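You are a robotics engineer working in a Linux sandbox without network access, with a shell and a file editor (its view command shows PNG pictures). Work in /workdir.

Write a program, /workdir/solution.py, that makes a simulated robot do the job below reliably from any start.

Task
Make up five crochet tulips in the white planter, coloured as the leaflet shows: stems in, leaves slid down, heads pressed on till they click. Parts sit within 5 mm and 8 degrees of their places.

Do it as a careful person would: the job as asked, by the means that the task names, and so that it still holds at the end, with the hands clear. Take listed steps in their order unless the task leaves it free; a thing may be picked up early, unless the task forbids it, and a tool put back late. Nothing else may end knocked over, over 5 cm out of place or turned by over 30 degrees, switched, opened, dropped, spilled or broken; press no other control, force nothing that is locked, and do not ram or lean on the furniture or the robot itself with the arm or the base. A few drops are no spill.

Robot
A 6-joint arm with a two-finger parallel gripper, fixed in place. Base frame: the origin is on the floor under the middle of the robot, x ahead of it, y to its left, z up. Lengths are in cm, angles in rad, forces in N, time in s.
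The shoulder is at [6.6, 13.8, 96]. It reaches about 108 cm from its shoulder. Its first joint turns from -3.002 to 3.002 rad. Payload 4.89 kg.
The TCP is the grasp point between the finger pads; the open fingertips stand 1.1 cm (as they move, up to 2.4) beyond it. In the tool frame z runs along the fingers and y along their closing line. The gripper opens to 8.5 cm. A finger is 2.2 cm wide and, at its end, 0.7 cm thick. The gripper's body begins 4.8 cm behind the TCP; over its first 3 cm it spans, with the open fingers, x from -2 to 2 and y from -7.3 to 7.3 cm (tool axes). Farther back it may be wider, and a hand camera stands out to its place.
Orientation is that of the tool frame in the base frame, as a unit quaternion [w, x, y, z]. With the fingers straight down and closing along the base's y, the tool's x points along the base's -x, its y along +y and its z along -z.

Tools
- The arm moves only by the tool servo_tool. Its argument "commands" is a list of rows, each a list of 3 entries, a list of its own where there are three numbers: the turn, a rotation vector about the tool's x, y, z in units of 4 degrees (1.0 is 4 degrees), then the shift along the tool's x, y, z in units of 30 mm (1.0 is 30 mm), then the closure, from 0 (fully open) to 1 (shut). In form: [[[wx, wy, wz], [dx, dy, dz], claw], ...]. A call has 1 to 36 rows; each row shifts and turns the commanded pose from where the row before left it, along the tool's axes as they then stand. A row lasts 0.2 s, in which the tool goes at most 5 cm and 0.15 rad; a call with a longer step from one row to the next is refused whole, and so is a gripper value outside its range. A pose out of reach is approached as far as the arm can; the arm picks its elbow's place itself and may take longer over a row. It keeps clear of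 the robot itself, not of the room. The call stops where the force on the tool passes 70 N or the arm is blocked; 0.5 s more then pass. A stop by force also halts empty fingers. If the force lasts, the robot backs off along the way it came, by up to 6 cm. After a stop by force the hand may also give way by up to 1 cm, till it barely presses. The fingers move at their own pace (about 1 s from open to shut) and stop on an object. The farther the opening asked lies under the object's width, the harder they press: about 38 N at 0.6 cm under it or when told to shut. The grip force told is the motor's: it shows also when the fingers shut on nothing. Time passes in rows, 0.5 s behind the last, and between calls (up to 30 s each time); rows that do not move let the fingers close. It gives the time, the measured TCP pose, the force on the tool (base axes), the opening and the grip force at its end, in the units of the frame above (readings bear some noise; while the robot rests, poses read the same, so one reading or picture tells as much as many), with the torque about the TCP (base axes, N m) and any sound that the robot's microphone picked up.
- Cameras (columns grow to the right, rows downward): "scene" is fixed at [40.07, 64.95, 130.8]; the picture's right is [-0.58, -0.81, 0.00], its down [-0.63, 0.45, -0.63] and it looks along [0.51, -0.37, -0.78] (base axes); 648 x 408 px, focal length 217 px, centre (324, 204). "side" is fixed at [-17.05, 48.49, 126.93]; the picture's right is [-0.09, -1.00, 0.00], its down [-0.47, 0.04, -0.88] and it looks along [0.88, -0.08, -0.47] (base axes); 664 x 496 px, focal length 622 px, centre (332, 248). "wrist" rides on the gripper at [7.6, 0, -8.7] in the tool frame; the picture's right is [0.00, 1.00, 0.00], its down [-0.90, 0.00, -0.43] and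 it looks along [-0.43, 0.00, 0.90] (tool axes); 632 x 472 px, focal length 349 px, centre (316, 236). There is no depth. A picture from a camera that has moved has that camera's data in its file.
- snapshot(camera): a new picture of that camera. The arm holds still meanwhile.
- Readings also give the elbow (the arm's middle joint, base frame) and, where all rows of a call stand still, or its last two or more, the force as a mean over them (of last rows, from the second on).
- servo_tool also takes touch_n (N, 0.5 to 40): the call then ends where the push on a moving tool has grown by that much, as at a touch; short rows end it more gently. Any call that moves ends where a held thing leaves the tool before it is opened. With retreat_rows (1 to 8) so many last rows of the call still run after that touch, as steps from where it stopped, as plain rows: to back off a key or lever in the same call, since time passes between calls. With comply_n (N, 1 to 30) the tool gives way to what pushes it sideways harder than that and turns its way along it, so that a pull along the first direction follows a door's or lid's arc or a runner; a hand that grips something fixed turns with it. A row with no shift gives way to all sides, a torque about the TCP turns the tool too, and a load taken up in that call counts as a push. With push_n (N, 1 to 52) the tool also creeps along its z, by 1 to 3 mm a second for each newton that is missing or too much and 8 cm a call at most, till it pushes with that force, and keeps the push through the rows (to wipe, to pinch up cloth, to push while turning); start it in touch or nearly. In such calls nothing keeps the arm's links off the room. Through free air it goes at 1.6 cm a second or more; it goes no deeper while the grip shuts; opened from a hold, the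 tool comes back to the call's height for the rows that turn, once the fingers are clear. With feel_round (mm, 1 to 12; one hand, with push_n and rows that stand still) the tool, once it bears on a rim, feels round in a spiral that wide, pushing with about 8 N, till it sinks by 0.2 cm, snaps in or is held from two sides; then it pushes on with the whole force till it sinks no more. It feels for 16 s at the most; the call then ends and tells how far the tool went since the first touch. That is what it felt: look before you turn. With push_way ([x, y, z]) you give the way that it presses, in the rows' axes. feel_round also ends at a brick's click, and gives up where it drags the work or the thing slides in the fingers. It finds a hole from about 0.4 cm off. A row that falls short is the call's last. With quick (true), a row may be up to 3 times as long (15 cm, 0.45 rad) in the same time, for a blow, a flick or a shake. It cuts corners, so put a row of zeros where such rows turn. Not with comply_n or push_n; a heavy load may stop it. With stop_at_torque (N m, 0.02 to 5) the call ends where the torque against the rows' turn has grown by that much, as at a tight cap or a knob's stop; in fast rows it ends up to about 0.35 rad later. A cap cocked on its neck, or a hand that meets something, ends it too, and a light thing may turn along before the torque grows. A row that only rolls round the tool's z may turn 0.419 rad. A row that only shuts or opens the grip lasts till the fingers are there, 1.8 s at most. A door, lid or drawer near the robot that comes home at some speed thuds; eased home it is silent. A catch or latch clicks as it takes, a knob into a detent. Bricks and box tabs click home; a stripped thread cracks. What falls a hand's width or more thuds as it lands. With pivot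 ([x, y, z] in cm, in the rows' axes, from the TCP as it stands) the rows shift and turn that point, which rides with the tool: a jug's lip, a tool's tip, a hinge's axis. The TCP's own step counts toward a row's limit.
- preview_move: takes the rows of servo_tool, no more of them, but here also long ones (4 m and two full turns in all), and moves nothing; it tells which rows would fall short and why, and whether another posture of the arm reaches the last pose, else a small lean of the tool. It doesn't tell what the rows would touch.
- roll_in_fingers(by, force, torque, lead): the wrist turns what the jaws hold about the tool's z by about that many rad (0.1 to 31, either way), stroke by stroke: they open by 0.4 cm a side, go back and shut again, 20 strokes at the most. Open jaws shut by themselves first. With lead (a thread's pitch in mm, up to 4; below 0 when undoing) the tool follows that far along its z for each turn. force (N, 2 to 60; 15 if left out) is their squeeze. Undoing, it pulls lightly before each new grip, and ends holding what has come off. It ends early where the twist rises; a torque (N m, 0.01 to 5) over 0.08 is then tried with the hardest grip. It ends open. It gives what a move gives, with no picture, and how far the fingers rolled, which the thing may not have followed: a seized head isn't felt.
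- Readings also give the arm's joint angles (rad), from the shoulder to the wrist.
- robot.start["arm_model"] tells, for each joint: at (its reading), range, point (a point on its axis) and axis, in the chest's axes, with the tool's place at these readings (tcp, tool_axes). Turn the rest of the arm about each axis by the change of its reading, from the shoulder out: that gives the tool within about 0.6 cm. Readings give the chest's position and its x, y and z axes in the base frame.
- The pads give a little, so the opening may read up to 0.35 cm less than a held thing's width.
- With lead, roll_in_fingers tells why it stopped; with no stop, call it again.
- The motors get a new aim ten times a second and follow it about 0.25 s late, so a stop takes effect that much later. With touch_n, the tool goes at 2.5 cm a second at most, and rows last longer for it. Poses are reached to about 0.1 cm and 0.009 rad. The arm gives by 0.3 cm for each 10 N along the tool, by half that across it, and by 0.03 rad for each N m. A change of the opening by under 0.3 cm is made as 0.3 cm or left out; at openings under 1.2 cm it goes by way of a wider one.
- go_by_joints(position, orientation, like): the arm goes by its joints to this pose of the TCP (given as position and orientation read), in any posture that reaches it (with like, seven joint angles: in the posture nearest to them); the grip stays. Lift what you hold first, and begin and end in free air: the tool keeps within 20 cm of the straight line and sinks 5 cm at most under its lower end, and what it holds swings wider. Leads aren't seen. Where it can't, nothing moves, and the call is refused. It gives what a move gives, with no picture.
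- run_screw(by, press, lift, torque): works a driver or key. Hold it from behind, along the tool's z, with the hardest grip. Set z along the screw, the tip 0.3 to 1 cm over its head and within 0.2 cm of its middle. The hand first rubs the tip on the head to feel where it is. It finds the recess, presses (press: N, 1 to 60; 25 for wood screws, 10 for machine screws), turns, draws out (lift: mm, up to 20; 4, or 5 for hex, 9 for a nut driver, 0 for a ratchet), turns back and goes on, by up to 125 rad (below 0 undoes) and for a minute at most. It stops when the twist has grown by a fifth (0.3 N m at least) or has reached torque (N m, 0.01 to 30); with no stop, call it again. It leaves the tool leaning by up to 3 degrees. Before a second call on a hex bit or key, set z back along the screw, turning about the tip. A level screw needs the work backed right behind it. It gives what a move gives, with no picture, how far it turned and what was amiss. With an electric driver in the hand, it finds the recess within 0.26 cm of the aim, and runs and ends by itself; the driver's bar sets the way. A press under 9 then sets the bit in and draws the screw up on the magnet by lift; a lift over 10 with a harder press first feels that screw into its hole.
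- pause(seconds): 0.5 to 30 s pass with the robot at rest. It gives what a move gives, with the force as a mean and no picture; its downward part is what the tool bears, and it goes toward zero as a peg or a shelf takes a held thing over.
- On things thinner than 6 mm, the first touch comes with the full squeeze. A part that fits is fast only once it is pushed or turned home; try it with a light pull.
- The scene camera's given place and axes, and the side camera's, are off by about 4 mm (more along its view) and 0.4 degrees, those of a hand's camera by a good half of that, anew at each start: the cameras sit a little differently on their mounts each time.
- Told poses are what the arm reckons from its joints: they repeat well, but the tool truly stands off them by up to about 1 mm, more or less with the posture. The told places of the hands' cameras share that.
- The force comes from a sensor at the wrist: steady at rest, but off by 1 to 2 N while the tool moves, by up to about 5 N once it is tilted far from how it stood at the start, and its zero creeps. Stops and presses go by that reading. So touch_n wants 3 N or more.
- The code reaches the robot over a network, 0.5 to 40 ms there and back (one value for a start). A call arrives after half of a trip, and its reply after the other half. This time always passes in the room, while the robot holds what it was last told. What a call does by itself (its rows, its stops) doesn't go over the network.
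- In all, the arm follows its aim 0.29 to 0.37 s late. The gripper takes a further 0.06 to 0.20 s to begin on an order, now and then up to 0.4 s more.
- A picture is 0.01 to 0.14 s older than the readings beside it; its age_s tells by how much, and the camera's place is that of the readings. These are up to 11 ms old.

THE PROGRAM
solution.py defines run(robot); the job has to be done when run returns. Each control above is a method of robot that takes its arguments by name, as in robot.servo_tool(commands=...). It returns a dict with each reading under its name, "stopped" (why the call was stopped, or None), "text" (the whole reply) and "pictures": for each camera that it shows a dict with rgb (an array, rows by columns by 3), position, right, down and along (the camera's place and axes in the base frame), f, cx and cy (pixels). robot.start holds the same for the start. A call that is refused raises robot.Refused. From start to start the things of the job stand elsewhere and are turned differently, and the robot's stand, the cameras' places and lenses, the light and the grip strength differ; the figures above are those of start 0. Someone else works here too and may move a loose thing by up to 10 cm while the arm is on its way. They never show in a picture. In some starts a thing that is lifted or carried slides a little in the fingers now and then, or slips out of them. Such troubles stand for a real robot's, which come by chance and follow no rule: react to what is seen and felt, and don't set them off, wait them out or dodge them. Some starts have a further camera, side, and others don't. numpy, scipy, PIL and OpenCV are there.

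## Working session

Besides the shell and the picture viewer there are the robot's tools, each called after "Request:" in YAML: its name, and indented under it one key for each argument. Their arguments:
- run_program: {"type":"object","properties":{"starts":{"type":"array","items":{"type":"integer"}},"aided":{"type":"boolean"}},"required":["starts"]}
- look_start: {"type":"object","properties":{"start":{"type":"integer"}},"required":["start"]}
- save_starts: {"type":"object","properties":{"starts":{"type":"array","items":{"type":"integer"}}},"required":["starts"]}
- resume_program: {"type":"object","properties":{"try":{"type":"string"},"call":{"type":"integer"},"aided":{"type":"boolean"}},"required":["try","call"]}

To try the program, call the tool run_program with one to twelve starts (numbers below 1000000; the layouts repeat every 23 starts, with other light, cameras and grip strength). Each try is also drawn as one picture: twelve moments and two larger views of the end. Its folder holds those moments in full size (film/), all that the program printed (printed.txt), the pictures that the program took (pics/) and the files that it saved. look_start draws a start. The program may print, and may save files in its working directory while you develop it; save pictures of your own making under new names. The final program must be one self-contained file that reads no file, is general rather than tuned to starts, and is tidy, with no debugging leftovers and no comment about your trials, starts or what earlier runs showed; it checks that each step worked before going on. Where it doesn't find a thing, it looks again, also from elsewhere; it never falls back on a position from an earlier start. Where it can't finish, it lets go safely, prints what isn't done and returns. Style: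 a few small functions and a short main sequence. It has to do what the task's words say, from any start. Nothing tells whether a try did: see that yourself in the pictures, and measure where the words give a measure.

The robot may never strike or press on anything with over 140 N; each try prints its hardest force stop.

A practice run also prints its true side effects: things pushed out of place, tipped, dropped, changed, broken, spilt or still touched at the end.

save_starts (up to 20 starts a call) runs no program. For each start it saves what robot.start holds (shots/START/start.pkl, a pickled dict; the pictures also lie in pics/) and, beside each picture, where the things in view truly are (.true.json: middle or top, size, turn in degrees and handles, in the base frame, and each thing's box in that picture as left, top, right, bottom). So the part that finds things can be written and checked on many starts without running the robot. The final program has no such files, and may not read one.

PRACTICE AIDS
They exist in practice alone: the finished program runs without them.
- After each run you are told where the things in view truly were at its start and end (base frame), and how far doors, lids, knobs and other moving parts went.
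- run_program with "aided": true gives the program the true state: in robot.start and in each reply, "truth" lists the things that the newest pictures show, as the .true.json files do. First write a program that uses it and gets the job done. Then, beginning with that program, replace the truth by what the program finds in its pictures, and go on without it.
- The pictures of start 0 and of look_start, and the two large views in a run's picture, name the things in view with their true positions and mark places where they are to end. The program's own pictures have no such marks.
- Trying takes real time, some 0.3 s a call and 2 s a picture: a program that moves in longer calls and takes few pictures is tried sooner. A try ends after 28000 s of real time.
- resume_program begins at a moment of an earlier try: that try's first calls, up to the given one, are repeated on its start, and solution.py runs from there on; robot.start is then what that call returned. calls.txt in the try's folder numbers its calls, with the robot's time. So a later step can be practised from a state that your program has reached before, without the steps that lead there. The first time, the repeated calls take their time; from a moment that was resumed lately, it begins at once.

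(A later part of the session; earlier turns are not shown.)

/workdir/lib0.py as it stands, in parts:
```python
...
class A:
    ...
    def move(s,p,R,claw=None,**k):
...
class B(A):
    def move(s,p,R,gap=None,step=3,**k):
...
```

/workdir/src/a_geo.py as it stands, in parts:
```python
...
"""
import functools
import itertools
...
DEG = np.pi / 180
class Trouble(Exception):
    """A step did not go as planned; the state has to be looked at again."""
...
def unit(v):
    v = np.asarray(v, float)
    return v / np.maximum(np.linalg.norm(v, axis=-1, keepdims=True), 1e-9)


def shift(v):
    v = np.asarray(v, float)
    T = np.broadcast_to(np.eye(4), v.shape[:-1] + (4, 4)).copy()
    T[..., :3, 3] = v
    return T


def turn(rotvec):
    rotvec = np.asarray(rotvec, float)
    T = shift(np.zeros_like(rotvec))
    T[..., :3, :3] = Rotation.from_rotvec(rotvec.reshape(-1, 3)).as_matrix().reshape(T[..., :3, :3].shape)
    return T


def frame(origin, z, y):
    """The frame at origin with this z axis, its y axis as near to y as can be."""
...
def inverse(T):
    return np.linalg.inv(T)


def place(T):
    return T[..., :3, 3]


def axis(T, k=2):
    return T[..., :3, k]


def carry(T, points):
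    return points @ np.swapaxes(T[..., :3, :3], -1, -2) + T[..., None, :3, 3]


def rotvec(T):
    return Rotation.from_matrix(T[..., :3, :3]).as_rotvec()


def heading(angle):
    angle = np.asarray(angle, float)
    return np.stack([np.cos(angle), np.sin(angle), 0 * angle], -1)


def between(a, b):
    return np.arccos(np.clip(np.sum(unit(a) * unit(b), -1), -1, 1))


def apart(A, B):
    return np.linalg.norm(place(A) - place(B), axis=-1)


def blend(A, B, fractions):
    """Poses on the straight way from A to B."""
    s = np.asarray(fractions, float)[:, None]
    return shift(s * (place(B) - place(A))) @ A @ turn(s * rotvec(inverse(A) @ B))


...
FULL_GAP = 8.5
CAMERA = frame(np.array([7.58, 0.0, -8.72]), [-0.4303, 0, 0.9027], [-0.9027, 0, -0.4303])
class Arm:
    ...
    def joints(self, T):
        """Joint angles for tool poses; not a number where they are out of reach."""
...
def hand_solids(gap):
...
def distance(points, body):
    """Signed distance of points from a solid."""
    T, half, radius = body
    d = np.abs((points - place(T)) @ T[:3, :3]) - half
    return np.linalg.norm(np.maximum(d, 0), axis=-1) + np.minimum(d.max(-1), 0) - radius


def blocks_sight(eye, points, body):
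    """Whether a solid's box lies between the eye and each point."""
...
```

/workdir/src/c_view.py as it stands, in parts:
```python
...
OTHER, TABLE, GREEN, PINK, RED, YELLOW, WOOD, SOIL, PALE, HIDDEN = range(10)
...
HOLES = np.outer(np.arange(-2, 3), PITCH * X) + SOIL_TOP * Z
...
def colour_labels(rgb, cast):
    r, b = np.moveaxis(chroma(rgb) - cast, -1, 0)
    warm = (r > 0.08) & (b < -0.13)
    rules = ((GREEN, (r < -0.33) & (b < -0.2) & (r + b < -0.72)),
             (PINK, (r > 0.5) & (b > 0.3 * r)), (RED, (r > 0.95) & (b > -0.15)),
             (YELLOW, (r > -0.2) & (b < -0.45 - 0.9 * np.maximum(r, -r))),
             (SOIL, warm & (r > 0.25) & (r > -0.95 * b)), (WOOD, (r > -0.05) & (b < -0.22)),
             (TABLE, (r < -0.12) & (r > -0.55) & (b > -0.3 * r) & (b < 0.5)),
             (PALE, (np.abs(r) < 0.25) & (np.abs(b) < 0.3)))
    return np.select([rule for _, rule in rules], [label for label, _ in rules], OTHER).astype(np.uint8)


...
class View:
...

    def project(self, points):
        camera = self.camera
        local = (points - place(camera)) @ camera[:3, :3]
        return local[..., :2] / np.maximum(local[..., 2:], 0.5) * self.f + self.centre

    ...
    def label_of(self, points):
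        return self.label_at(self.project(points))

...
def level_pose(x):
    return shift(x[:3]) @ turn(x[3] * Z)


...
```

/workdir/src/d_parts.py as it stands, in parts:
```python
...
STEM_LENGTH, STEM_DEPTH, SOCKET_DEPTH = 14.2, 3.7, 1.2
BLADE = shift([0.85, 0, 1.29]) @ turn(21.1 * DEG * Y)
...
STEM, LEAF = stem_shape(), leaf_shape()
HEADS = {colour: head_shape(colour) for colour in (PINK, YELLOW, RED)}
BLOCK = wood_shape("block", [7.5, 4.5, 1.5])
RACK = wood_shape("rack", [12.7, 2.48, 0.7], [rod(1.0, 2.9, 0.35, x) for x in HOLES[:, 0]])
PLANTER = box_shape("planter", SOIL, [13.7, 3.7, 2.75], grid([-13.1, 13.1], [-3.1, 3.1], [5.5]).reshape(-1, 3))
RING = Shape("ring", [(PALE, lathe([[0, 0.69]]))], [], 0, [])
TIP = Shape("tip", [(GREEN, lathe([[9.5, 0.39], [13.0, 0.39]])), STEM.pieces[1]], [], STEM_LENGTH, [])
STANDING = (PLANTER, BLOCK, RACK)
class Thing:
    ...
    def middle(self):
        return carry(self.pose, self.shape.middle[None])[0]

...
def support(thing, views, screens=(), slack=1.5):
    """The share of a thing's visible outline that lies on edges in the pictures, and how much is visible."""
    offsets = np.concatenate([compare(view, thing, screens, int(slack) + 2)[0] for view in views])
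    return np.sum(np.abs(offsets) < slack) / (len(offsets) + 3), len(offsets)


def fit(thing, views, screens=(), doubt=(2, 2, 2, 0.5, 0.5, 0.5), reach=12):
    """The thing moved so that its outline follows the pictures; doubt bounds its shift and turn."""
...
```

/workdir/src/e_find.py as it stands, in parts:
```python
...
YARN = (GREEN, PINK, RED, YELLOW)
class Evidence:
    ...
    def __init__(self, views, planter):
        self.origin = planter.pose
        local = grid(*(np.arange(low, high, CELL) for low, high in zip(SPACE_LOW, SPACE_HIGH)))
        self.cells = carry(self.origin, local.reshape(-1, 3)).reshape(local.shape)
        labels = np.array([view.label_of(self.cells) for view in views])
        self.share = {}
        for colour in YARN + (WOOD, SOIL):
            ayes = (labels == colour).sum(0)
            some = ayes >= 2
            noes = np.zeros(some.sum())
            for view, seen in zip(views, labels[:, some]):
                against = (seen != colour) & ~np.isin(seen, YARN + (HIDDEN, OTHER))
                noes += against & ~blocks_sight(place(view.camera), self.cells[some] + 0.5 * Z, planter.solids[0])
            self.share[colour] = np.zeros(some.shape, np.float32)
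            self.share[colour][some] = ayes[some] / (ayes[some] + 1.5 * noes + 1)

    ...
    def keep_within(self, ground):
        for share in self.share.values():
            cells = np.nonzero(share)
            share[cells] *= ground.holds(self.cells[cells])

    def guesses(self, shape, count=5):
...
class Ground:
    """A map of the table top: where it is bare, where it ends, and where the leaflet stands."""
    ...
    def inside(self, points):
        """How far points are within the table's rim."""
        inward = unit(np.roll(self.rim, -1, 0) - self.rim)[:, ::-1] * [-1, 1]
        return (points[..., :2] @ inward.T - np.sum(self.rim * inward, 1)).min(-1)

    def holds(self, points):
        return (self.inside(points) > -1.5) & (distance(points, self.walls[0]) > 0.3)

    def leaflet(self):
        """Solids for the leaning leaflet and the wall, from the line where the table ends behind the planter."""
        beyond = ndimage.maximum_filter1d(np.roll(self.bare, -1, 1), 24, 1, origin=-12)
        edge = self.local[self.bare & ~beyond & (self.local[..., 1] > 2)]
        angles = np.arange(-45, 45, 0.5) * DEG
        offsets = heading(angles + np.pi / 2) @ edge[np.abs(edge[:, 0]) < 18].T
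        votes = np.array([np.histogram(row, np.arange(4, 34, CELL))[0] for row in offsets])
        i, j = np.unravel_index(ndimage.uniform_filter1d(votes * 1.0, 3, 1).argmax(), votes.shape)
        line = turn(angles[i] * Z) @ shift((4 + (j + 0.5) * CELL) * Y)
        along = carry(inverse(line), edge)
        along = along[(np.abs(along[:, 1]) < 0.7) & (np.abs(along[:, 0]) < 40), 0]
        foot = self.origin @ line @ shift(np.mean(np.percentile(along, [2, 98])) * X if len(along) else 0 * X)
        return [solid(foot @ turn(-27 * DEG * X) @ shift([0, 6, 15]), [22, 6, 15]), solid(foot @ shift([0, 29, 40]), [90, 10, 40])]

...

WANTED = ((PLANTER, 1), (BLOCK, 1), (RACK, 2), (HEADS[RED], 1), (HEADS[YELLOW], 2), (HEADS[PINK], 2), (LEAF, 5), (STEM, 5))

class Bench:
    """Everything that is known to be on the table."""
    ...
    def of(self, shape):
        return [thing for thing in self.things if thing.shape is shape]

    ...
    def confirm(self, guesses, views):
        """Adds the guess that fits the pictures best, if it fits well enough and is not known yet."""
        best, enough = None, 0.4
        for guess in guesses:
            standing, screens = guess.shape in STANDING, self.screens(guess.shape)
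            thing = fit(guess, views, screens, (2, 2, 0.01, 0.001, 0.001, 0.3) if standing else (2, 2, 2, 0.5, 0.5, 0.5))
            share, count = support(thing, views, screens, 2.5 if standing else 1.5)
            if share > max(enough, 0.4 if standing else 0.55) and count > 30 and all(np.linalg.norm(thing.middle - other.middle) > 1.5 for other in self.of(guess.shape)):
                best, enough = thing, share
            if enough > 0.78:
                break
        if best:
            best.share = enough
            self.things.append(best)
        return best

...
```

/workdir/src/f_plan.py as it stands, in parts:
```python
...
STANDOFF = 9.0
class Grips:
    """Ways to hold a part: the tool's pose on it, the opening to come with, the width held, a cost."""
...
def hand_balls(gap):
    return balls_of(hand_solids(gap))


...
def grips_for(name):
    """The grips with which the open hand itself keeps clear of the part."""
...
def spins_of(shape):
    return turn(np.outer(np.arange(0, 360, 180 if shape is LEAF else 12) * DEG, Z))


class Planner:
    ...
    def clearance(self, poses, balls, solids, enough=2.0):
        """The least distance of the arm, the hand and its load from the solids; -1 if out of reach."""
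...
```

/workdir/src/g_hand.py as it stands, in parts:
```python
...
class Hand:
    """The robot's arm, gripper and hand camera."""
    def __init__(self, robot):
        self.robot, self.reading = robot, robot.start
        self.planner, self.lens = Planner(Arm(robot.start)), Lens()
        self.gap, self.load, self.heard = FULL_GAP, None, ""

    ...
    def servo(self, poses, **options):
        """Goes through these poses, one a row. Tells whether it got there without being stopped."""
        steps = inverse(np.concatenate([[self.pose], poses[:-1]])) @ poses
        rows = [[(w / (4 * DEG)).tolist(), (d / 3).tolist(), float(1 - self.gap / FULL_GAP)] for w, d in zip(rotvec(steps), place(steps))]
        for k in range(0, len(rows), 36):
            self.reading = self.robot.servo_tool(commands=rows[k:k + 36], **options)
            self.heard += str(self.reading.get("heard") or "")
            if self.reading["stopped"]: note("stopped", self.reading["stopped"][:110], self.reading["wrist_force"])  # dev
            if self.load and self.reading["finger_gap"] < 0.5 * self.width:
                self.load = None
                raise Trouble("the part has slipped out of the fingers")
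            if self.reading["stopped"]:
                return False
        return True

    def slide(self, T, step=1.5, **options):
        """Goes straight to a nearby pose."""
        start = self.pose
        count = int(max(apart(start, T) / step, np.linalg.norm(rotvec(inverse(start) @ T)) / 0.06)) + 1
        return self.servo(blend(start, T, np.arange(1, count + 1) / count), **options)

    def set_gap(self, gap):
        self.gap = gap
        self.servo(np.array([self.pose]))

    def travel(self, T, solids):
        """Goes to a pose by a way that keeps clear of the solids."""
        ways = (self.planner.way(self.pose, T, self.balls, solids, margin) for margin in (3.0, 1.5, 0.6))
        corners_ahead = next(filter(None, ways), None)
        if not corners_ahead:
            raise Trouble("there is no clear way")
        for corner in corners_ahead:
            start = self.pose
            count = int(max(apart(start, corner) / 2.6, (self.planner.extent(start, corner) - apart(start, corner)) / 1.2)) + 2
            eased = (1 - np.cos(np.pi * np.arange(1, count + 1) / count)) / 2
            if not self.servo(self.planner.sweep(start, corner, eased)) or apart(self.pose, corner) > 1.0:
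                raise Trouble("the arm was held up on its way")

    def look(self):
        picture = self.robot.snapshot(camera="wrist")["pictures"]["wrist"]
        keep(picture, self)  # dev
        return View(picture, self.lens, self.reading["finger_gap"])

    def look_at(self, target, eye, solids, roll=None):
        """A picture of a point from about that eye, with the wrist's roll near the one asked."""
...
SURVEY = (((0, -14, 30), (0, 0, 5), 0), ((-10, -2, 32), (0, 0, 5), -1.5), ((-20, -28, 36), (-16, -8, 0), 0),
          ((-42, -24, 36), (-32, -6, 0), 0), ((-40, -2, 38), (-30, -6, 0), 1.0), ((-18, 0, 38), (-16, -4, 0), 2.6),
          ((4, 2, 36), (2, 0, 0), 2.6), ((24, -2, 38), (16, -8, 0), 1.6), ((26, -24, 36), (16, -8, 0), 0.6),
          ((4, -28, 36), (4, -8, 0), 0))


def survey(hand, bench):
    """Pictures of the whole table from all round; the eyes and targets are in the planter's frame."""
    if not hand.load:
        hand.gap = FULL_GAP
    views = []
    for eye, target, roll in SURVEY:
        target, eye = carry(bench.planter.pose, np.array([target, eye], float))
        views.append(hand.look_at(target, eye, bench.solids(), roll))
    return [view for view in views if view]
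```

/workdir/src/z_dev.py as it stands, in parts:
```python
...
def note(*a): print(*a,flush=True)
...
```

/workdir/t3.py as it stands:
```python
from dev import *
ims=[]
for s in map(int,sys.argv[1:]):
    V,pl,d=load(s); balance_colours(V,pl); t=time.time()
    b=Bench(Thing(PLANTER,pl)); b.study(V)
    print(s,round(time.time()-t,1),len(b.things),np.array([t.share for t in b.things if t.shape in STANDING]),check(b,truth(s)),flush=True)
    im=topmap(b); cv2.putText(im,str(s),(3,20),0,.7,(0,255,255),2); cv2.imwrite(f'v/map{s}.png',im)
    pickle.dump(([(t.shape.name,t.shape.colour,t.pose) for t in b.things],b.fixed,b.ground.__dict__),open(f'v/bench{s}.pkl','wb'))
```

View /workdir/v/a.png

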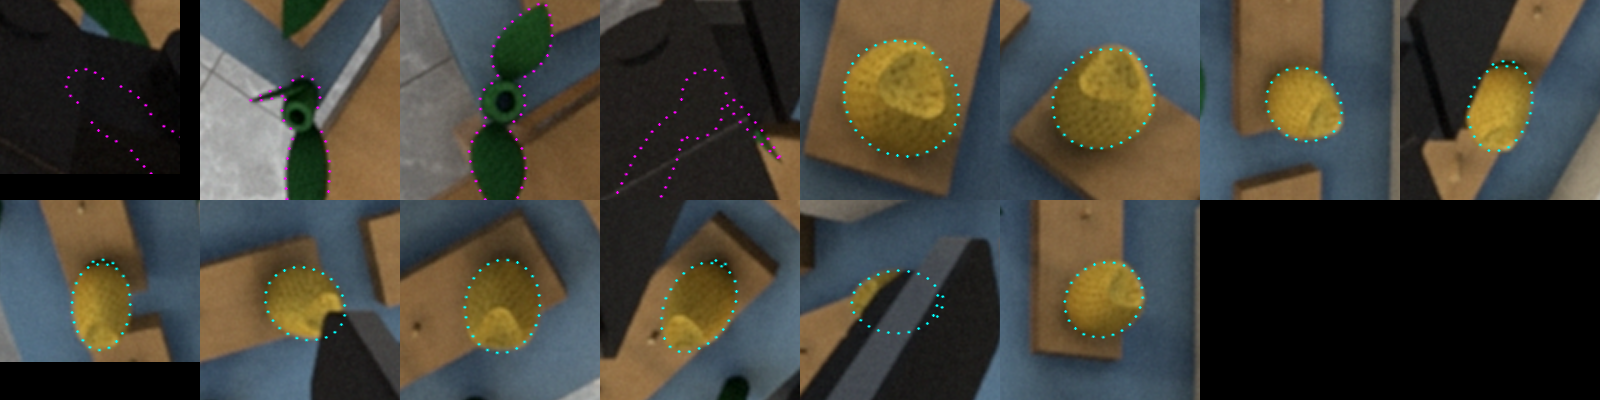

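```bash
cd /workdir; python - <<'E'
s=open('src/c_view.py').read()
s=s.replace("""    return np.select([rule for _, rule in rules], [label for label, _ in rules], OTHER).astype(np.uint8)
""","""    labels = np.select([rule for _, rule in rules], [label for label, _ in rules], OTHER).astype(np.uint8)
    yellow = (labels == YELLOW).astype(np.uint8)
    labels[yellow > cv2.morphologyEx(yellow, cv2.MORPH_OPEN, np.ones((5, 5)))] = OTHER
    return labels
""")
open('src/c_view.py','w').write(s)
s=open('src/e_find.py').read()
s=s.replace("""                against = (seen != colour) & ~np.isin(seen, YARN + (HIDDEN, OTHER))
                noes += against & ~blocks_sight""","""                against = (seen != colour) * np.select([np.isin(seen, (HIDDEN, OTHER)), np.isin(seen, YARN)], [0, 0.2], 1)
                noes += against * ~blocks_sight""")
s=s.replace("""        for share in self.share.values():
            cells = np.nonzero(share)
            share[cells] *= ground.holds(self.cells[cells])
""","""        for colour, share in self.share.items():
            cells = np.nonzero(share)
            overhang = 8.0 if colour == GREEN else 3.0
            share[cells] *= (ground.inside(self.cells[cells]) > -overhang) & (distance(self.cells[cells], ground.walls[0]) > 0.3)
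""")
a=s.index('    def holds'); b=s.index('    def leaflet'); s=s[:a]+s[b:]
s=s.replace("            self.things.append(best)\n","            self.things.append(at_rest(best))\n")
s=s.replace("            best.share = enough\n","            best.share = enough  # dev\n")
s=s.replace('''WANTED = (''','''def at_rest(thing):
    """Takes out the small tilt that the fit leaves in a thing which stands upright or a head which lies."""
    up = axis(thing.pose)
    for rest in [Z] + [unit(up * [1, 1, 0])] * (thing.shape.name == "head" and abs(up[2]) < 0.5):
        if between(up, rest) < 3.5 * DEG:
            thing.pose = shift(thing.middle) @ turn(np.cross(up, rest)) @ shift(-thing.middle) @ thing.pose
    return thing


def share_missing(thing, view, screens):
    """The share of a thing's body at which a picture shows only what lies behind it."""
    points = carry(thing.pose, thing.shape.probes[0][1] + thing.shape.middle)
    labels = view.label_of(points)
    for body in screens:
        labels[blocks_sight(place(view.camera), points, body)] = HIDDEN
    behind = (TABLE,) if thing.shape in STANDING else (TABLE, WOOD, SOIL, PALE)
    return np.isin(labels, behind).sum() / (np.sum(labels != HIDDEN) + 2)


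WANTED = (''')
s+='''
    def glance(self, view):
        """Raises Trouble if a picture shows that something is no longer where it was."""
        for thing in self.things:
            near = np.linalg.norm(thing.middle - place(view.camera)) < 45
            if near and share_missing(thing, view, self.screens(thing.shape)) > (0.25 if thing.shape in STANDING else 0.55):
                raise Trouble(f"a {thing.shape.name} is not where it was")
'''
open('src/e_find.py','w').write(s)

s=open('src/g_hand.py').read()
s=s.replace('''                raise Trouble("the arm was held up on its way")''','''                note("short", apart(self.pose, corner), self.planner.arm.joints(corner), self.reading["text"][:400])  # dev
                raise Trouble("the arm was held up on its way")''')
s=s.replace('''    def set_gap(self''','''    def slide_load(self, P, step=1.5, **options):
        """Takes the load straight to a nearby pose."""
        start = self.pose @ self.load.pose
        count = int(max(apart(start, P) / step, np.linalg.norm(rotvec(inverse(start) @ P)) / 0.05)) + 1
        return self.servo(blend(start, P, np.arange(1, count + 1) / count) @ inverse(self.load.pose), **options)

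    def set_gap(self''')
s=s.replace("self.gap, self.load, self.heard = FULL_GAP, None, \"\"","self.gap, self.load, self.grip, self.heard = FULL_GAP, None, None, \"\"").replace("0.5 * self.width","0.4 * self.grip.width[0]")
a=s.index('def survey(')
s=s[:a]+'''def survey(hand, bench, aside=0.0):
    """Pictures of the whole table from all round; the eyes and targets are in the planter's frame."""
    if not hand.load:
        hand.gap = FULL_GAP
    views = []
    for k, (eye, target, roll) in enumerate(SURVEY):
        target, eye = carry(bench.planter.pose, np.array([target + aside * heading(2.4 * k), eye + aside / 2 * heading(2.4 * k)]))
        views.append(hand.look_at(target, eye, bench.solids(), roll - 0.1 * aside))
    return [view for view in views if view]
'''
s=s.replace("((24, -2, 38), (16, -8, 0), 1.6), ((26, -24, 36), (16, -8, 0), 0.6),","((24, -2, 38), (18, -8, 0), 1.6), ((26, -24, 36), (20, -8, 0), 0.6),").replace("((4, -28, 36), (4, -8, 0), 0))","((8, -28, 36), (10, -6, 0), -0.2))")
open('src/g_hand.py','w').write(s)
E
cat > src/h_skills.py <<'E'


# ---------------------------------------------------------------- taking and placing

TIP_HEIGHT = STEM_LENGTH - STEM_DEPTH
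LIFT = {"stem": 3.6, "leaf": 2.5, "head": 2.5}


class Seat:
    """The place of one part in the planter, and the mouth (a hole or a stem's tip) that leads to it."""

    def __init__(self, bench, shape, hole):
        self.bench, self.shape, self.hole, self.clicked = bench, shape, hole, False
        self.depth, self.caught = {"stem": (STEM_DEPTH, 0.7), "leaf": (TIP_HEIGHT, 1.7), "head": (SOCKET_DEPTH, 0.5)}[shape.name]

    @property
    def mouth(self):
        hole = self.bench.planter.pose @ shift(HOLES[self.hole])
        return Thing(RING, hole) if self.shape is STEM else Thing(TIP, hole @ shift(-STEM_DEPTH * Z))

    @property
    def goal(self):
        """The part as it is to end; leaves point across the planter."""
        pose = self.bench.planter.pose @ turn(np.pi / 2 * Z)
        pose[:3, 3] = self.mouth.middle - self.depth * Z
        return Thing(self.shape, pose)

    @property
    def part(self):
        """The part that is on this seat or on its way down to it."""
        for thing in self.bench.of(self.shape):
            off = place(thing.pose) - place(self.goal.pose)
            if np.hypot(off[0], off[1]) < 0.8 and -0.8 < off[2] < self.depth + 0.3 and axis(thing.pose)[2] > 0.8:
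                return thing
        return None

    @property
    def done(self):
        part, goal = self.part, self.goal
        if not part or apart(part.pose, goal.pose) > 0.45 or between(axis(part.pose), Z) > 7 * DEG:
            return False
        if self.shape is LEAF:
            return abs(axis(part.pose, 0) @ axis(goal.pose, 1)) < np.sin(5.5 * DEG)
        return self.shape is STEM or self.clicked

    def rate(self, planner, grips, solids):
        """For each grip, the cost of seating the part with it, and the tool's pose when it lets go."""
        drops = (0, 2.5, 5, 7.2) if self.shape is LEAF else (0,)
        rated = [planner.rate(grips, Thing(self.shape, shift(drop * Z) @ self.goal.pose), solids, self.depth - drop + 1.5) for drop in drops]
        costs = np.array([cost + 0.12 * drop for drop, (cost, _) in zip(drops, rated)])
        return costs.min(0), np.array([poses for _, poses in rated])[costs.argmin(0), np.arange(costs.shape[1])]


def grasp(hand, bench, part, grip, T):
    """Closes the fingers on a part, after a last look at it."""
    hand.gap = grip.gap[0]
    hand.travel(T @ shift(-STANDOFF * Z), bench.solids())
    view, screens = hand.look(), bench.screens()
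    bench.glance(view)
    seen = at_rest(fit(part, [view], screens, (0.2, 0.2, 0.05, 0.02, 0.02, 0.05)))
    note(" look", part.shape.name, part.middle, seen.middle - part.middle, np.round(support(seen, [view], screens), 2))  # dev
    if support(seen, [view], screens)[0] > 0.4:
        T, part.pose = seen.pose @ inverse(part.pose) @ T, seen.pose
    elif share_missing(part, view, screens) > 0.2:
        raise Trouble(f"the {part.shape.name} has been moved")
    hand.slide(T @ shift(-0.6 * STANDOFF * Z))
    if not hand.slide(T, 0.5, touch_n=6) and apart(hand.pose, T) > 0.4:
        raise Trouble(f"something is in the way of the {part.shape.name}")
    held = Thing(part.shape, inverse(T) @ part.pose)
    hand.set_gap(0.0)
    note(" grasp", hand.reading["finger_gap"], hand.reading["grasp_force"], place(inverse(T) @ hand.pose), hand.reading["wrist_force"])  # dev
    if not max(0.06, grip.width[0] - 0.4) < hand.reading["finger_gap"] < grip.width[0] + 0.35:
        hand.set_gap(grip.gap[0])
        raise Trouble(f"the fingers missed the {part.shape.name}")
    bench.things.remove(part)
    hand.load, hand.grip = held, grip


def refit_load(hand, views):
    """Finds how the part really sits in the fingers."""
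    views = [view.from_tool() for view in views]
    sway = 0.03 if hand.load.shape.name == "head" else 0.08
    best = fit(hand.load, views, (), (0.25, 0.1, 0.25, 0.03, sway, 0.03))
    share = support(best, views, slack=2.5)[0]
    note(" load", best.middle - hand.load.middle, rotvec(best.pose @ inverse(hand.load.pose)) / DEG, np.round(support(best, views, slack=2.5), 2))  # dev
    for angle in (0, 10, -10, 22, -22, 38, -38):
        if share > 0.65:
            break
        other = fit(Thing(best.shape, turn(angle * DEG * Y) @ hand.load.pose), views, (), (1, 0.15, 1, 0.05, 0.3, 0.05), 40)
        if support(other, views, slack=2.5)[0] > share + 0.1:
            best, share = other, support(other, views, slack=2.5)[0]
            note("  slid", best.middle - hand.load.middle, rotvec(best.pose @ inverse(hand.load.pose)) / DEG, round(share, 2))  # dev
    if share > 0.25:
        hand.load = best


def vantage_points(hand, bench, mouth, P):
    """Two poses of the tool, with the load near P, from which the camera sees the mouth."""
    offsets = np.array([r * heading(a) + h * Z for h in (1.5, 3, 5, 7.5) for r in (0, 2.5, 4.5) for a in np.arange(8 if r else 1) * np.pi / 4])
    poses = shift(offsets) @ P @ inverse(hand.load.pose)
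    marks = mouth.middle + 0.6 * np.array([X, -X, Y, -Y, Z] + [-2 * Z, -4 * Z] * (mouth.shape is TIP))
    local = carry(inverse(poses), marks)
    bearing = carry(inverse(CAMERA), local)
    seen = np.all(np.abs(bearing[..., :2]) < bearing[..., 2:] * [0.75, 0.55], -1)
    for body in hand_solids(hand.reading["finger_gap"])[:10] + hand.load.solids:
        seen &= ~blocks_sight(place(CAMERA), local, body)
    eyes = place(poses @ CAMERA)
    for body in (body for head in HEADS.values() for thing in bench.of(head) for body in thing.solids):
        seen &= ~np.array([blocks_sight(eye, marks, body) for eye in eyes])
    worth = seen.mean(1) - 0.04 * np.linalg.norm(offsets, axis=1)
    worth[hand.planner.clearance(poses, hand.balls, bench.solids()) < 0.6] = -np.inf
    rays = unit(mouth.middle - eyes)
    pairs = worth[:, None] + worth + 2.0 * np.minimum(between(rays[:, None], rays), 0.35)
    if not np.isfinite(pairs.max()):
        raise Trouble("there is no room over the planter")
    return sorted(poses[list(np.unravel_index(pairs.argmax(), pairs.shape))], key=lambda T: -T[2, 3])


def aim(hand, bench, seat, P):
    """Looks at the load and at the mouth together; gives the pose of the load with its foot at the mouth."""
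    mouth, views = seat.mouth, []
    for T in vantage_points(hand, bench, mouth, shift(mouth.middle - place(P)) @ P):
        hand.travel(T, bench.solids())
        views.append(hand.look())
    refit_load(hand, views)
    screens = [(view.tool @ T, 0.8 * half, 0.8 * radius) for view in views[:0] for T, half, radius in hand.load.solids]
    seen = fit(mouth, views, screens, (0.25, 0.25, 0.06, 0.003, 0.003, 0.003))
    note(" mouth", seen.middle - mouth.middle, np.round(support(seen, views), 2), np.sqrt(np.diag(seen.spread)[:3]))  # dev
    if support(seen, views)[0] < 0.2 or np.linalg.norm(seen.middle - mouth.middle) > 0.7:
        raise Trouble("the planter or its stem is not where it was")
    return shift(seen.middle - place(P)) @ P


def feel_in(hand, seat, P, offsets):
    """Lowers the load gently at each offset from P until it goes into the mouth."""
    for offset in offsets:
        hand.slide_load(shift(offset + 0.7 * Z) @ P)
        hand.slide_load(shift(offset - (seat.caught + 0.2) * Z) @ P, 0.11, touch_n=3.5)
        foot = hand.pose @ hand.load.pose
        note(" peck", offset[:2], place(foot) - place(P), hand.reading["wrist_force"], hand.heard)  # dev
        if place(P)[2] - place(foot)[2] > seat.caught:
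            return True
        hand.slide_load(shift((place(P)[2] + 0.7 - place(foot)[2]) * Z) @ foot)
    return False


def search_pattern(hand, attempt):
    """Offsets in growing rings, first along the line of sight, in which the pictures tell least."""
    sight = axis(hand.pose @ CAMERA)
    start = np.arctan2(sight[1], sight[0]) + 0.5 * attempt
    rings = [(0.0, 1), (0.24, 6), (0.48, 12)][:2 + (attempt > 0)]
    return [r * heading(start + 2 * np.pi * (k // 2 / n + k % 2 / 2)) for r, n in rings for k in range(n)]


def push_home(hand, seat, P):
    """Takes a load that is in its mouth down to P; a head is pressed harder and harder till it clicks."""
    if seat.shape.name != "head":
        hand.slide_load(shift(0.8 * Z) @ P, 0.5, touch_n=7)
        hand.slide_load(shift(-0.25 * Z) @ P, 0.15, touch_n=5)
        note(" home", place(hand.pose @ hand.load.pose) - place(P), hand.reading["wrist_force"], hand.heard)  # dev
        return
    for force in (6, 12, 20, 30, 40):
        if not hand.heard:
            hand.slide_load(shift(-(0.3 + 0.035 * force) * Z) @ P, 0.12, touch_n=force)
            note(" press", force, place(hand.pose @ hand.load.pose) - place(P), hand.reading["wrist_force"], hand.heard)  # dev
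    seat.clicked = "snap" in hand.heard or "click" in hand.heard


def let_go(hand, bench, expected):
    """Opens, backs away, and looks whether the part has stayed as expected."""
    hand.load = None
    hand.set_gap(hand.grip.gap[0])
    bench.things.append(expected)
    hand.slide(hand.pose @ shift(-3 * Z), 0.6)
    hand.slide(hand.pose @ shift((3 - STANDOFF) * Z))
    view, screens = hand.look(), bench.screens()
    seen = fit(expected, [view], screens, (0.15, 0.15, 0.1, 0.02, 0.02, 0.3))
    note(" left", seen.middle - expected.middle, rotvec(seen.pose @ inverse(expected.pose)) / DEG, np.round(support(seen, [view], screens), 2))  # dev
    if support(seen, [view], screens)[0] < 0.3:
        raise Trouble(f"the {expected.shape.name} has not stayed where it was put")
    expected.pose = at_rest(seen).pose


def insert(hand, bench, seat, T):
    """Puts the load on its seat; T is the tool's pose at the end."""
    P = T @ hand.load.pose
    above = place(P)[2] - seat.mouth.middle[2]
    hand.heard = ""
    for attempt in range(3):
        start = aim(hand, bench, seat, P)
        line = shift(np.outer(np.linspace(above, 0, 6), Z)) @ start @ inverse(hand.load.pose)
        if hand.planner.clearance(line, hand_balls(round(hand.reading["finger_gap"], 1)), bench.solids()).min() < -0.1:
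            raise Trouble("the part has shifted in the fingers")
        hand.travel(shift(1.2 * Z) @ line[-1], bench.solids())
        if feel_in(hand, seat, start, search_pattern(hand, attempt)):
            foot = hand.pose @ hand.load.pose
            push_home(hand, seat, shift((place(start)[2] + above - place(foot)[2]) * Z) @ foot)
            return let_go(hand, bench, seat.goal)
    raise Trouble(f"the {seat.shape.name} does not go in")


def set_down(hand, bench, T):
    """Puts the load down on the table; T is the tool's pose at the end."""
    P = T @ hand.load.pose
    hand.travel(shift(2.0 * Z) @ T, bench.solids())
    view = hand.look()
    bench.glance(view)
    refit_load(hand, [view])
    hand.slide_load(shift(0.8 * Z) @ P)
    hand.slide_load(shift(-0.3 * Z) @ P, 0.1, touch_n=3.5)
    note(" down", place(hand.pose @ hand.load.pose) - place(P))  # dev
    let_go(hand, bench, Thing(hand.load.shape, P))
E
cat > src/i_job.py <<'E'


# ---------------------------------------------------------------- the job

ORDER = ((STEM, range(5)), (LEAF, range(5)), (HEADS[RED], [2]), (HEADS[YELLOW], [1, 3]), (HEADS[PINK], [0, 4]))
REST = {"leaf": np.eye(4), "head": shift(1.8 * Z) @ turn(np.pi / 2 * Y) @ shift(-2.4 * Z),
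        "stem": shift(0.4 * Z) @ turn(np.pi / 2 * Y) @ shift(-STEM_LENGTH / 2 * Z)}


class Job:
    """Decides from what is on the bench what to do next, and does it."""

    def __init__(self, hand, bench):
        self.hand, self.bench, self.planner = hand, bench, hand.planner
        self.seats = [Seat(bench, shape, hole) for shape, holes in ORDER for hole in holes]
        self.spare_moves = 6

    def open_seats(self):
        """The unfinished seats of the leaflet's next step, the farthest first."""
        left = [seat for seat in self.seats if not seat.done]
        return sorted((seat for seat in left if seat.shape is left[0].shape), key=lambda seat: -np.linalg.norm(seat.mouth.middle[:2]))

    def loose(self, *shapes):
        seated = [seat.part for seat in self.seats]
        return [thing for thing in self.bench.things if thing.shape in shapes and thing not in seated]

    def solids_later(self, part):
        """What will stand about a loose part when its turn comes."""
        gone = self.loose(STEM) + (self.loose(LEAF) if part.shape is not LEAF else [])
        row = [seat.goal for seat in self.seats if seat.shape.name != "head" or part.shape is not LEAF]
        return self.bench.solids(gone + [part]) + [body for thing in row for body in thing.solids]

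    def free_spots(self, shape, solids):
        """Poses in which a part could rest on bare table, the roomiest first."""
        ground = self.bench.ground
        cells = ground.cells[::3, ::3].reshape(-1, 3)
        cells = cells[(ground.inside(cells) > 3.5) & ndimage.binary_dilation(ground.bare, iterations=5)[::3, ::3].ravel()]
        room = np.min([distance(cells + height * Z, body) for body in solids for height in (1.5, 7)], 0)
        reach = np.linalg.norm(cells - self.planner.arm.shoulder, axis=1)
        worth = np.minimum(room, 8) + 0.5 * np.minimum(ground.inside(cells), 9) - 0.3 * np.maximum(reach - 85, 0)
        worth -= 0.04 * np.linalg.norm(cells - self.bench.planter.middle, axis=1)
        worth[room < (8 if shape is STEM else 3.6)] = -np.inf
        for _ in range(6):
            if np.isfinite(worth.max()):
                spot = cells[worth.argmax()]
                worth[np.linalg.norm(cells - spot, axis=1) < 5] = -np.inf
                yield [Thing(shape, level_pose([*spot, yaw]) @ REST[shape.name]) for yaw in np.arange(0, np.pi if shape is LEAF else 6.2, np.pi / 5)]

    def stopover(self, part, grips, costs, onward, later):
        """The best way to put a part down so that it can be taken with one of the onward grips."""
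        best, usable, now = (np.inf, None, None), np.flatnonzero(np.isfinite(costs)), self.bench.solids([part])
        for rests in self.free_spots(part.shape, now + later) if len(usable) else ():
            for rest in rests:
                down, poses = self.planner.rate(grips[usable], rest, now, 2.0)
                down += costs[usable]
                if down.min() < best[0]:
                    again = (self.planner.rate(onward, rest, later, LIFT[part.shape.name])[0] + onward.cost).min() if onward else 0
                    if down.min() + again < best[0]:
                        best = (down.min() + again, usable[down.argmin()], poses[down.argmin()])
            if best[0] < 3.2:
                break
        return best

    def onward_grips(self, seats, solids):
        """The grips that suit all these seats, with what they cost there."""
        grips = grips_for(seats[0].shape.name)
        costs = np.max([seat.rate(self.planner, grips, solids)[0] for seat in seats], 0) + grips.cost
        return Grips((*row[:3], cost) for row, cost in zip(grips.rows, costs) if np.isfinite(cost))

    def take(self, part, grip, T):
        grasp(self.hand, self.bench, part, grip, T)
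        self.hand.slide(shift(LIFT[part.shape.name] * Z) @ self.hand.pose, 0.8)

    def shift_part(self, part, onward, later):
        """Moves a part to where it can be gripped better. Tells whether there is such a move."""
        grips = grips_for(part.shape.name)
        costs, poses = self.planner.rate(grips, part, self.bench.solids([part]), LIFT[part.shape.name])
        cost, k, T = self.stopover(part, grips, costs, onward, later)
        if not np.isfinite(cost):
            return False
        note("SHIFT", part.shape.name, part.middle, "to", place(T), round(cost, 2), k)  # dev
        self.take(part, grips[k], poses[k])
        set_down(self.hand, self.bench, T)
        return True

    def make_room(self):
        """Brings forward a part that the stems would shut in. Tells whether there was one."""
        for part in self.loose(LEAF, *HEADS.values()):
            grips, later, lift = grips_for(part.shape.name), self.solids_later(part), LIFT[part.shape.name]
            if not getattr(part, "reachable", False) and self.spare_moves:
                part.reachable = True
                then = self.planner.rate(grips, part, later, lift + 4)[0].min()
                if then > 1.6 and then > self.planner.rate(grips, part, self.bench.solids([part]), lift)[0].min() + 0.3:
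                    self.spare_moves -= 1
                    if self.shift_part(part, grips, later):
                        return True
        return False

    def mend(self, seat):
        """Grips a part that is on its seat but not home, and takes it there."""
        part, grips = seat.part, grips_for(seat.shape.name)
        costs, poses = self.planner.rate(grips, part, self.bench.solids([part]), 0.1)
        homes = seat.goal.pose @ spins_of(seat.shape)
        home = homes[np.linalg.norm(rotvec(inverse(homes) @ part.pose), axis=1).argmin()]
        ends = home @ inverse(part.pose) @ poses
        costs[self.planner.clearance(ends, hand_balls(grips.gap[0]), self.bench.solids([part])) < 0.05] += 10
        if not np.isfinite(costs.min()):
            raise Trouble(f"the {seat.shape.name} cannot be reached on its seat")
        k = (costs + grips.cost).argmin()
        note("MEND", seat.shape.name, seat.hole, k, costs[k])  # dev
        grasp(self.hand, self.bench, part, grips[k], poses[k])
        self.hand.heard = ""
        push_home(self.hand, seat, home)
        let_go(self.hand, self.bench, seat.goal)

    def carry_on(self, seats):
        """Seats what the hand already holds, or else puts it down."""
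        load, solids = self.hand.load, self.bench.solids()
        grip = Grips([(inverse(load.pose), *self.hand.grip.rows[0][1:])])
        for seat in seats:
            cost, T = seat.rate(self.planner, grip, solids)
            if seat.shape is load.shape and not seat.part and np.isfinite(cost[0]):
                return insert(self.hand, self.bench, seat, T[0])
        cost, _, T = self.stopover(load, grip, np.zeros(1), None, solids)
        if not np.isfinite(cost):
            raise Trouble("there is no place to put the part down")
        set_down(self.hand, self.bench, T)

    def step(self):
        seats = self.open_seats()
        shape, grips = seats[0].shape, grips_for(seats[0].shape.name)
        if self.hand.load:
            return self.carry_on(seats)
        for seat in seats:
            if seat.part:
                return self.mend(seat)
        if len(seats) == 5 and shape is STEM and self.make_room():
            return None
        parts = self.loose(shape)
        if not parts:
            raise Trouble(f"a {shape.name} is missing")
        picks = [self.planner.rate(grips, part, self.bench.solids([part]), LIFT[shape.name]) for part in parts]
        costs = np.array([cost for cost, _ in picks])
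        for seat in seats:
            seating, ends = seat.rate(self.planner, grips, self.bench.solids())
            total = costs + seating + grips.cost
            if np.isfinite(total.min()):
                i, k = np.unravel_index(total.argmin(), total.shape)
                note("PLACE", shape.name, seat.hole, "grip", k, np.round([costs[i, k], seating[k], grips.cost[k]], 2), "t", self.hand.reading["clock"])  # dev
                self.take(parts[i], grips[k], picks[i][1][k])
                return insert(self.hand, self.bench, seat, ends[k])
        onward = self.onward_grips(seats[:1], self.bench.solids())
        for i in np.argsort(costs.min(1)):
            if onward.rows and self.shift_part(parts[i], onward, self.bench.solids([parts[i]])):
                return None
        raise Trouble(f"no grip gets a {shape.name} to its place")
E
python - <<'E'
s=open('/workdir/src/c_view.py').read()
s=s.replace('''    def project(self''','''    def from_tool(self):
        """The same picture with the tool's frame as the world."""
        view = copy.copy(self)
        view.told = CAMERA
        return view

    def project(self''')
open('/workdir/src/c_view.py','w').write(s)
E
sed -i 's/^import functools/import copy\nimport functools/' src/a_geo.py
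cat > sim.py <<'E'
from dev import *
import dev
SH={'block':BLOCK,'rack':RACK,'planter':PLANTER,'stem':STEM,'leaf':LEAF}
def getbench(s):
    T,fixed,g=pickle.load(open(f'v/bench{s}.pkl','rb'))
    th=[Thing(SH.get(n) or HEADS[c],P) for n,c,P in T]; b=Bench(th[0]); b.things=th; b.fixed=fixed; b.ground=Ground.__new__(Ground); b.ground.__dict__=g
    return b
class FR:
    def __init__(s,st): s.start=st
    def servo_tool(s,commands,**k):
        T=s.h.pose
        for w,d,c in commands:
            assert np.linalg.norm(w)*4*DEG<0.15 and np.linalg.norm(d)*3<5,(w,d)
            T=T@shift(np.array(d)*3)@turn(np.array(w)*4*DEG)
        r=dict(s.h.reading); r.update(position=place(T),orientation=np.roll(Rotation.from_matrix(T[:3,:3]).as_quat(),1),stopped=None,finger_gap=max(s.h.gap,s.h.grip.width[0] if s.h.load else 0),clock=r['clock']+.2*len(commands)+.5)
        return r
def fgrasp(hand,bench,part,grip,T):
    hand.gap=grip.gap[0]; hand.travel(T@shift(-STANDOFF*Z),bench.solids()); hand.slide(T); hand.gap=0
    bench.things.remove(part); hand.load=Thing(part.shape,inverse(T)@part.pose); hand.grip=grip
def frelease(hand,bench,T,th):
    hand.slide(T); hand.load=None; hand.gap=hand.grip.gap[0]; hand.slide(T@shift(-STANDOFF*Z)); bench.things.append(th)
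def finsert(hand,bench,seat,T):
    P=T@hand.load.pose; S=shift(seat.mouth.middle-place(P))@P
    for V in vantage_points(hand,bench,seat.mouth,S): hand.travel(V,bench.solids())
    hand.travel(shift(1.2*Z)@S@inverse(hand.load.pose),bench.solids()); OUT[-1]+=f"^{place(P)[2]-place(seat.goal.pose)[2]:.0f}"*(seat.shape is LEAF)
    frelease(hand,bench,T,seat.goal); seat.clicked=True
def fdown(hand,bench,T):
    hand.travel(shift(2*Z)@T,bench.solids()); frelease(hand,bench,T,Thing(hand.load.shape,T@hand.load.pose))
def fnote(*a):
    if a[0]=='PLACE':
        G=grips_for(a[1]).pose[a[4]]; B=inverse(BLADE)@G
        ang=np.degrees(np.arctan2(B[1,2],-B[2,2])) if a[1]=='leaf' else np.degrees(np.arctan2(G[2,0],-G[2,2]))
        OUT.append(f"{a[1][0]}{a[2]}({ang:.0f}|{a[5][0]:.1f},{a[5][1]:.1f})")
    elif a[0]=='SHIFT': OUT.append(f"SHIFT-{a[1]}({a[5]})")
dev.grasp,dev.insert,dev.set_down,dev.note=fgrasp,finsert,fdown,fnote
if __name__=='__main__':
  for s in map(int,sys.argv[1:]):
    OUT=[]; t=time.time(); st=pickle.load(open(f'shots/{s}/start.pkl','rb')); r=FR(st); h=r.h=Hand(r); b=getbench(s); h.planner.level=b.level; j=Job(h,b)
    try:
        for n in range(40):
            if all(x.done for x in j.seats): break
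            j.step()
    except Trouble as e: OUT.append('!!! '+str(e))
    print(s,f'[{time.time()-t:.0f}s]',' '.join(OUT),flush=True)
E
export OMP_NUM_THREADS=1 OPENBLAS_NUM_THREADS=1; python t3.py 4 15 22; python -c "
from dev import *
for n in ('stem','leaf','head'): print(n,len(grips_for(n).rows))
print([ (round(np.degrees(np.arctan2((inverse(BLADE)@G)[1,2],-(inverse(BLADE)@G)[2,2]))),round((inverse(BLADE)@G@shift(.9*Z))[2,3],1)) for G in grips_for('leaf').pose[::1]])
"; (python sim.py 0 1 2 > v/1.txt 2>&1 & python sim.py 3 4 5 > v/2.txt 2>&1; wait); cat v/1.txt v/2.txt
```

```text
stem 26
leaf 44
head 36
[(0, np.float64(4.5)), (0, np.float64(5.5)), (0, np.float64(4.5)), (0, np.float64(5.5)), (-20, np.float64(4.5)), (-20, np.float64(5.5)), (-20, np.float64(4.5)), (-20, np.float64(5.5)), (20, np.float64(4.5)), (20, np.float64(5.5)), (20, np.float64(4.5)), (20, np.float64(5.5)), (-40, np.float64(4.5)), (-40, np.float64(5.5)), (-40, np.float64(4.5)), (-40, np.float64(5.5)), (40, np.float64(4.5)), (40, np.float64(5.5)), (40, np.float64(4.5)), (40, np.float64(5.5)), (-55, np.float64(4.5)), (-55, np.float64(5.5)), (-55, np.float64(4.5)), (-55, np.float64(5.5)), (55, np.float64(4.5)), (55, np.float64(5.5)), (55, np.float64(4.5)), (55, np.float64(5.5)), (-70, np.float64(4.5)), (-70, np.float64(5.5)), (-70, np.float64(4.5)), (-70, np.float64(5.5)), (70, np.float64(4.5)), (70, np.float64(5.5)), (70, np.float64(4.5)), (70, np.float64(5.5)), (-85, np.float64(4.5)), (-85, np.float64(5.5)), (-85, np.float64(4.5)), (-85, np.float64(5.5)), (85, np.float64(4.5)), (85, np.float64(5.5)), (85, np.float64(4.5)), (85, np.float64(5.5))]
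0 [17s] s4(-0|0.2,0.2) s3(-0|0.2,0.2) s2(-0|0.2,0.2) s1(-0|0.2,0.2) s0(-0|0.2,0.2) l4(0|0.3,1.0)^5 l3(0|0.3,1.0)^5 l2(20|0.3,0.9)^0 l1(0|0.3,1.0)^5 l0(0|0.6,1.0)^5 h2(-75|0.4,0.5) h3(-45|0.6,0.3) !!! no grip gets a head to its place
1 [11s] SHIFT-head(0.98) SHIFT-leaf(1.01) s4(-15|0.2,0.3) s3(15|0.2,0.2) s2(-15|0.2,0.2) s1(-0|0.2,0.2) s0(-0|0.2,0.2) l4(20|0.3,0.9)^0 l3(0|0.3,1.0)^5 l2(0|0.3,1.0)^5 l1(0|0.3,1.0)^5 !!! no grip gets a leaf to its place
2 [13s] SHIFT-leaf(1.85) s4(15|0.2,0.2) s3(-0|0.2,0.3) s2(-0|0.2,0.2) s1(-0|0.2,0.2) s0(-0|0.2,0.2) l4(0|0.3,1.0)^5 l3(0|0.3,1.0)^5 l2(0|0.3,1.0)^5 l1(-20|0.3,0.9)^0 l0(-20|0.3,0.9)^0 h2(-60|0.4,0.4) h3(45|0.4,0.5) h1(-75|0.4,0.5) h4(-30|0.8,0.3) h0(-75|0.5,0.5)
3 [13s] s4(-15|0.2,0.2) s3(-0|0.2,0.2) s2(-0|0.2,0.2) s1(-0|0.2,0.2) s0(-0|0.2,0.2) l4(0|0.3,1.0)^5 l3(0|0.3,1.0)^5 l2(0|0.3,1.0)^5 l1(20|0.3,0.9)^0 l0(-55|0.8,1.1)^0 h2(-75|0.7,0.5) h3(-45|0.5,0.5) h1(-90|0.4,0.9) h4(-60|0.4,0.8) h0(-90|1.1,0.8)
4 [12s] SHIFT-head(0.88) s4(-0|0.2,0.2) s3(-0|0.2,0.2) s2(-0|0.2,0.2) s1(-0|0.2,0.2) s0(-0|0.2,0.2) l4(0|0.3,1.0)^5 l3(0|0.3,1.0)^5 l2(0|0.3,1.0)^5 l1(0|0.3,1.0)^5 !!! a leaf is missing
5 [6s] s4(-30|0.3,0.3) s3(-30|0.3,0.3) s2(15|0.2,0.2) s1(-0|0.2,0.2) s0(-0|0.2,0.2) l4(40|0.4,1.1)^5 l3(20|0.3,0.9)^0 l2(20|0.3,0.9)^0 l1(-20|0.6,0.9)^-0 !!! no grip gets a leaf to its placeTraceback (most recent call last):
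  File "/workdir/t3.py", line 5, in <module>
    b=Bench(Thing(PLANTER,pl)); b.study(V)
                                ~~~~~~~^^^
  File "<string>", line 201, in study
  File "<string>", line 190, in confirm
  File "<string>", line 138, in at_rest
TypeError: can't multiply sequence by non-int of type 'numpy.bool'
```

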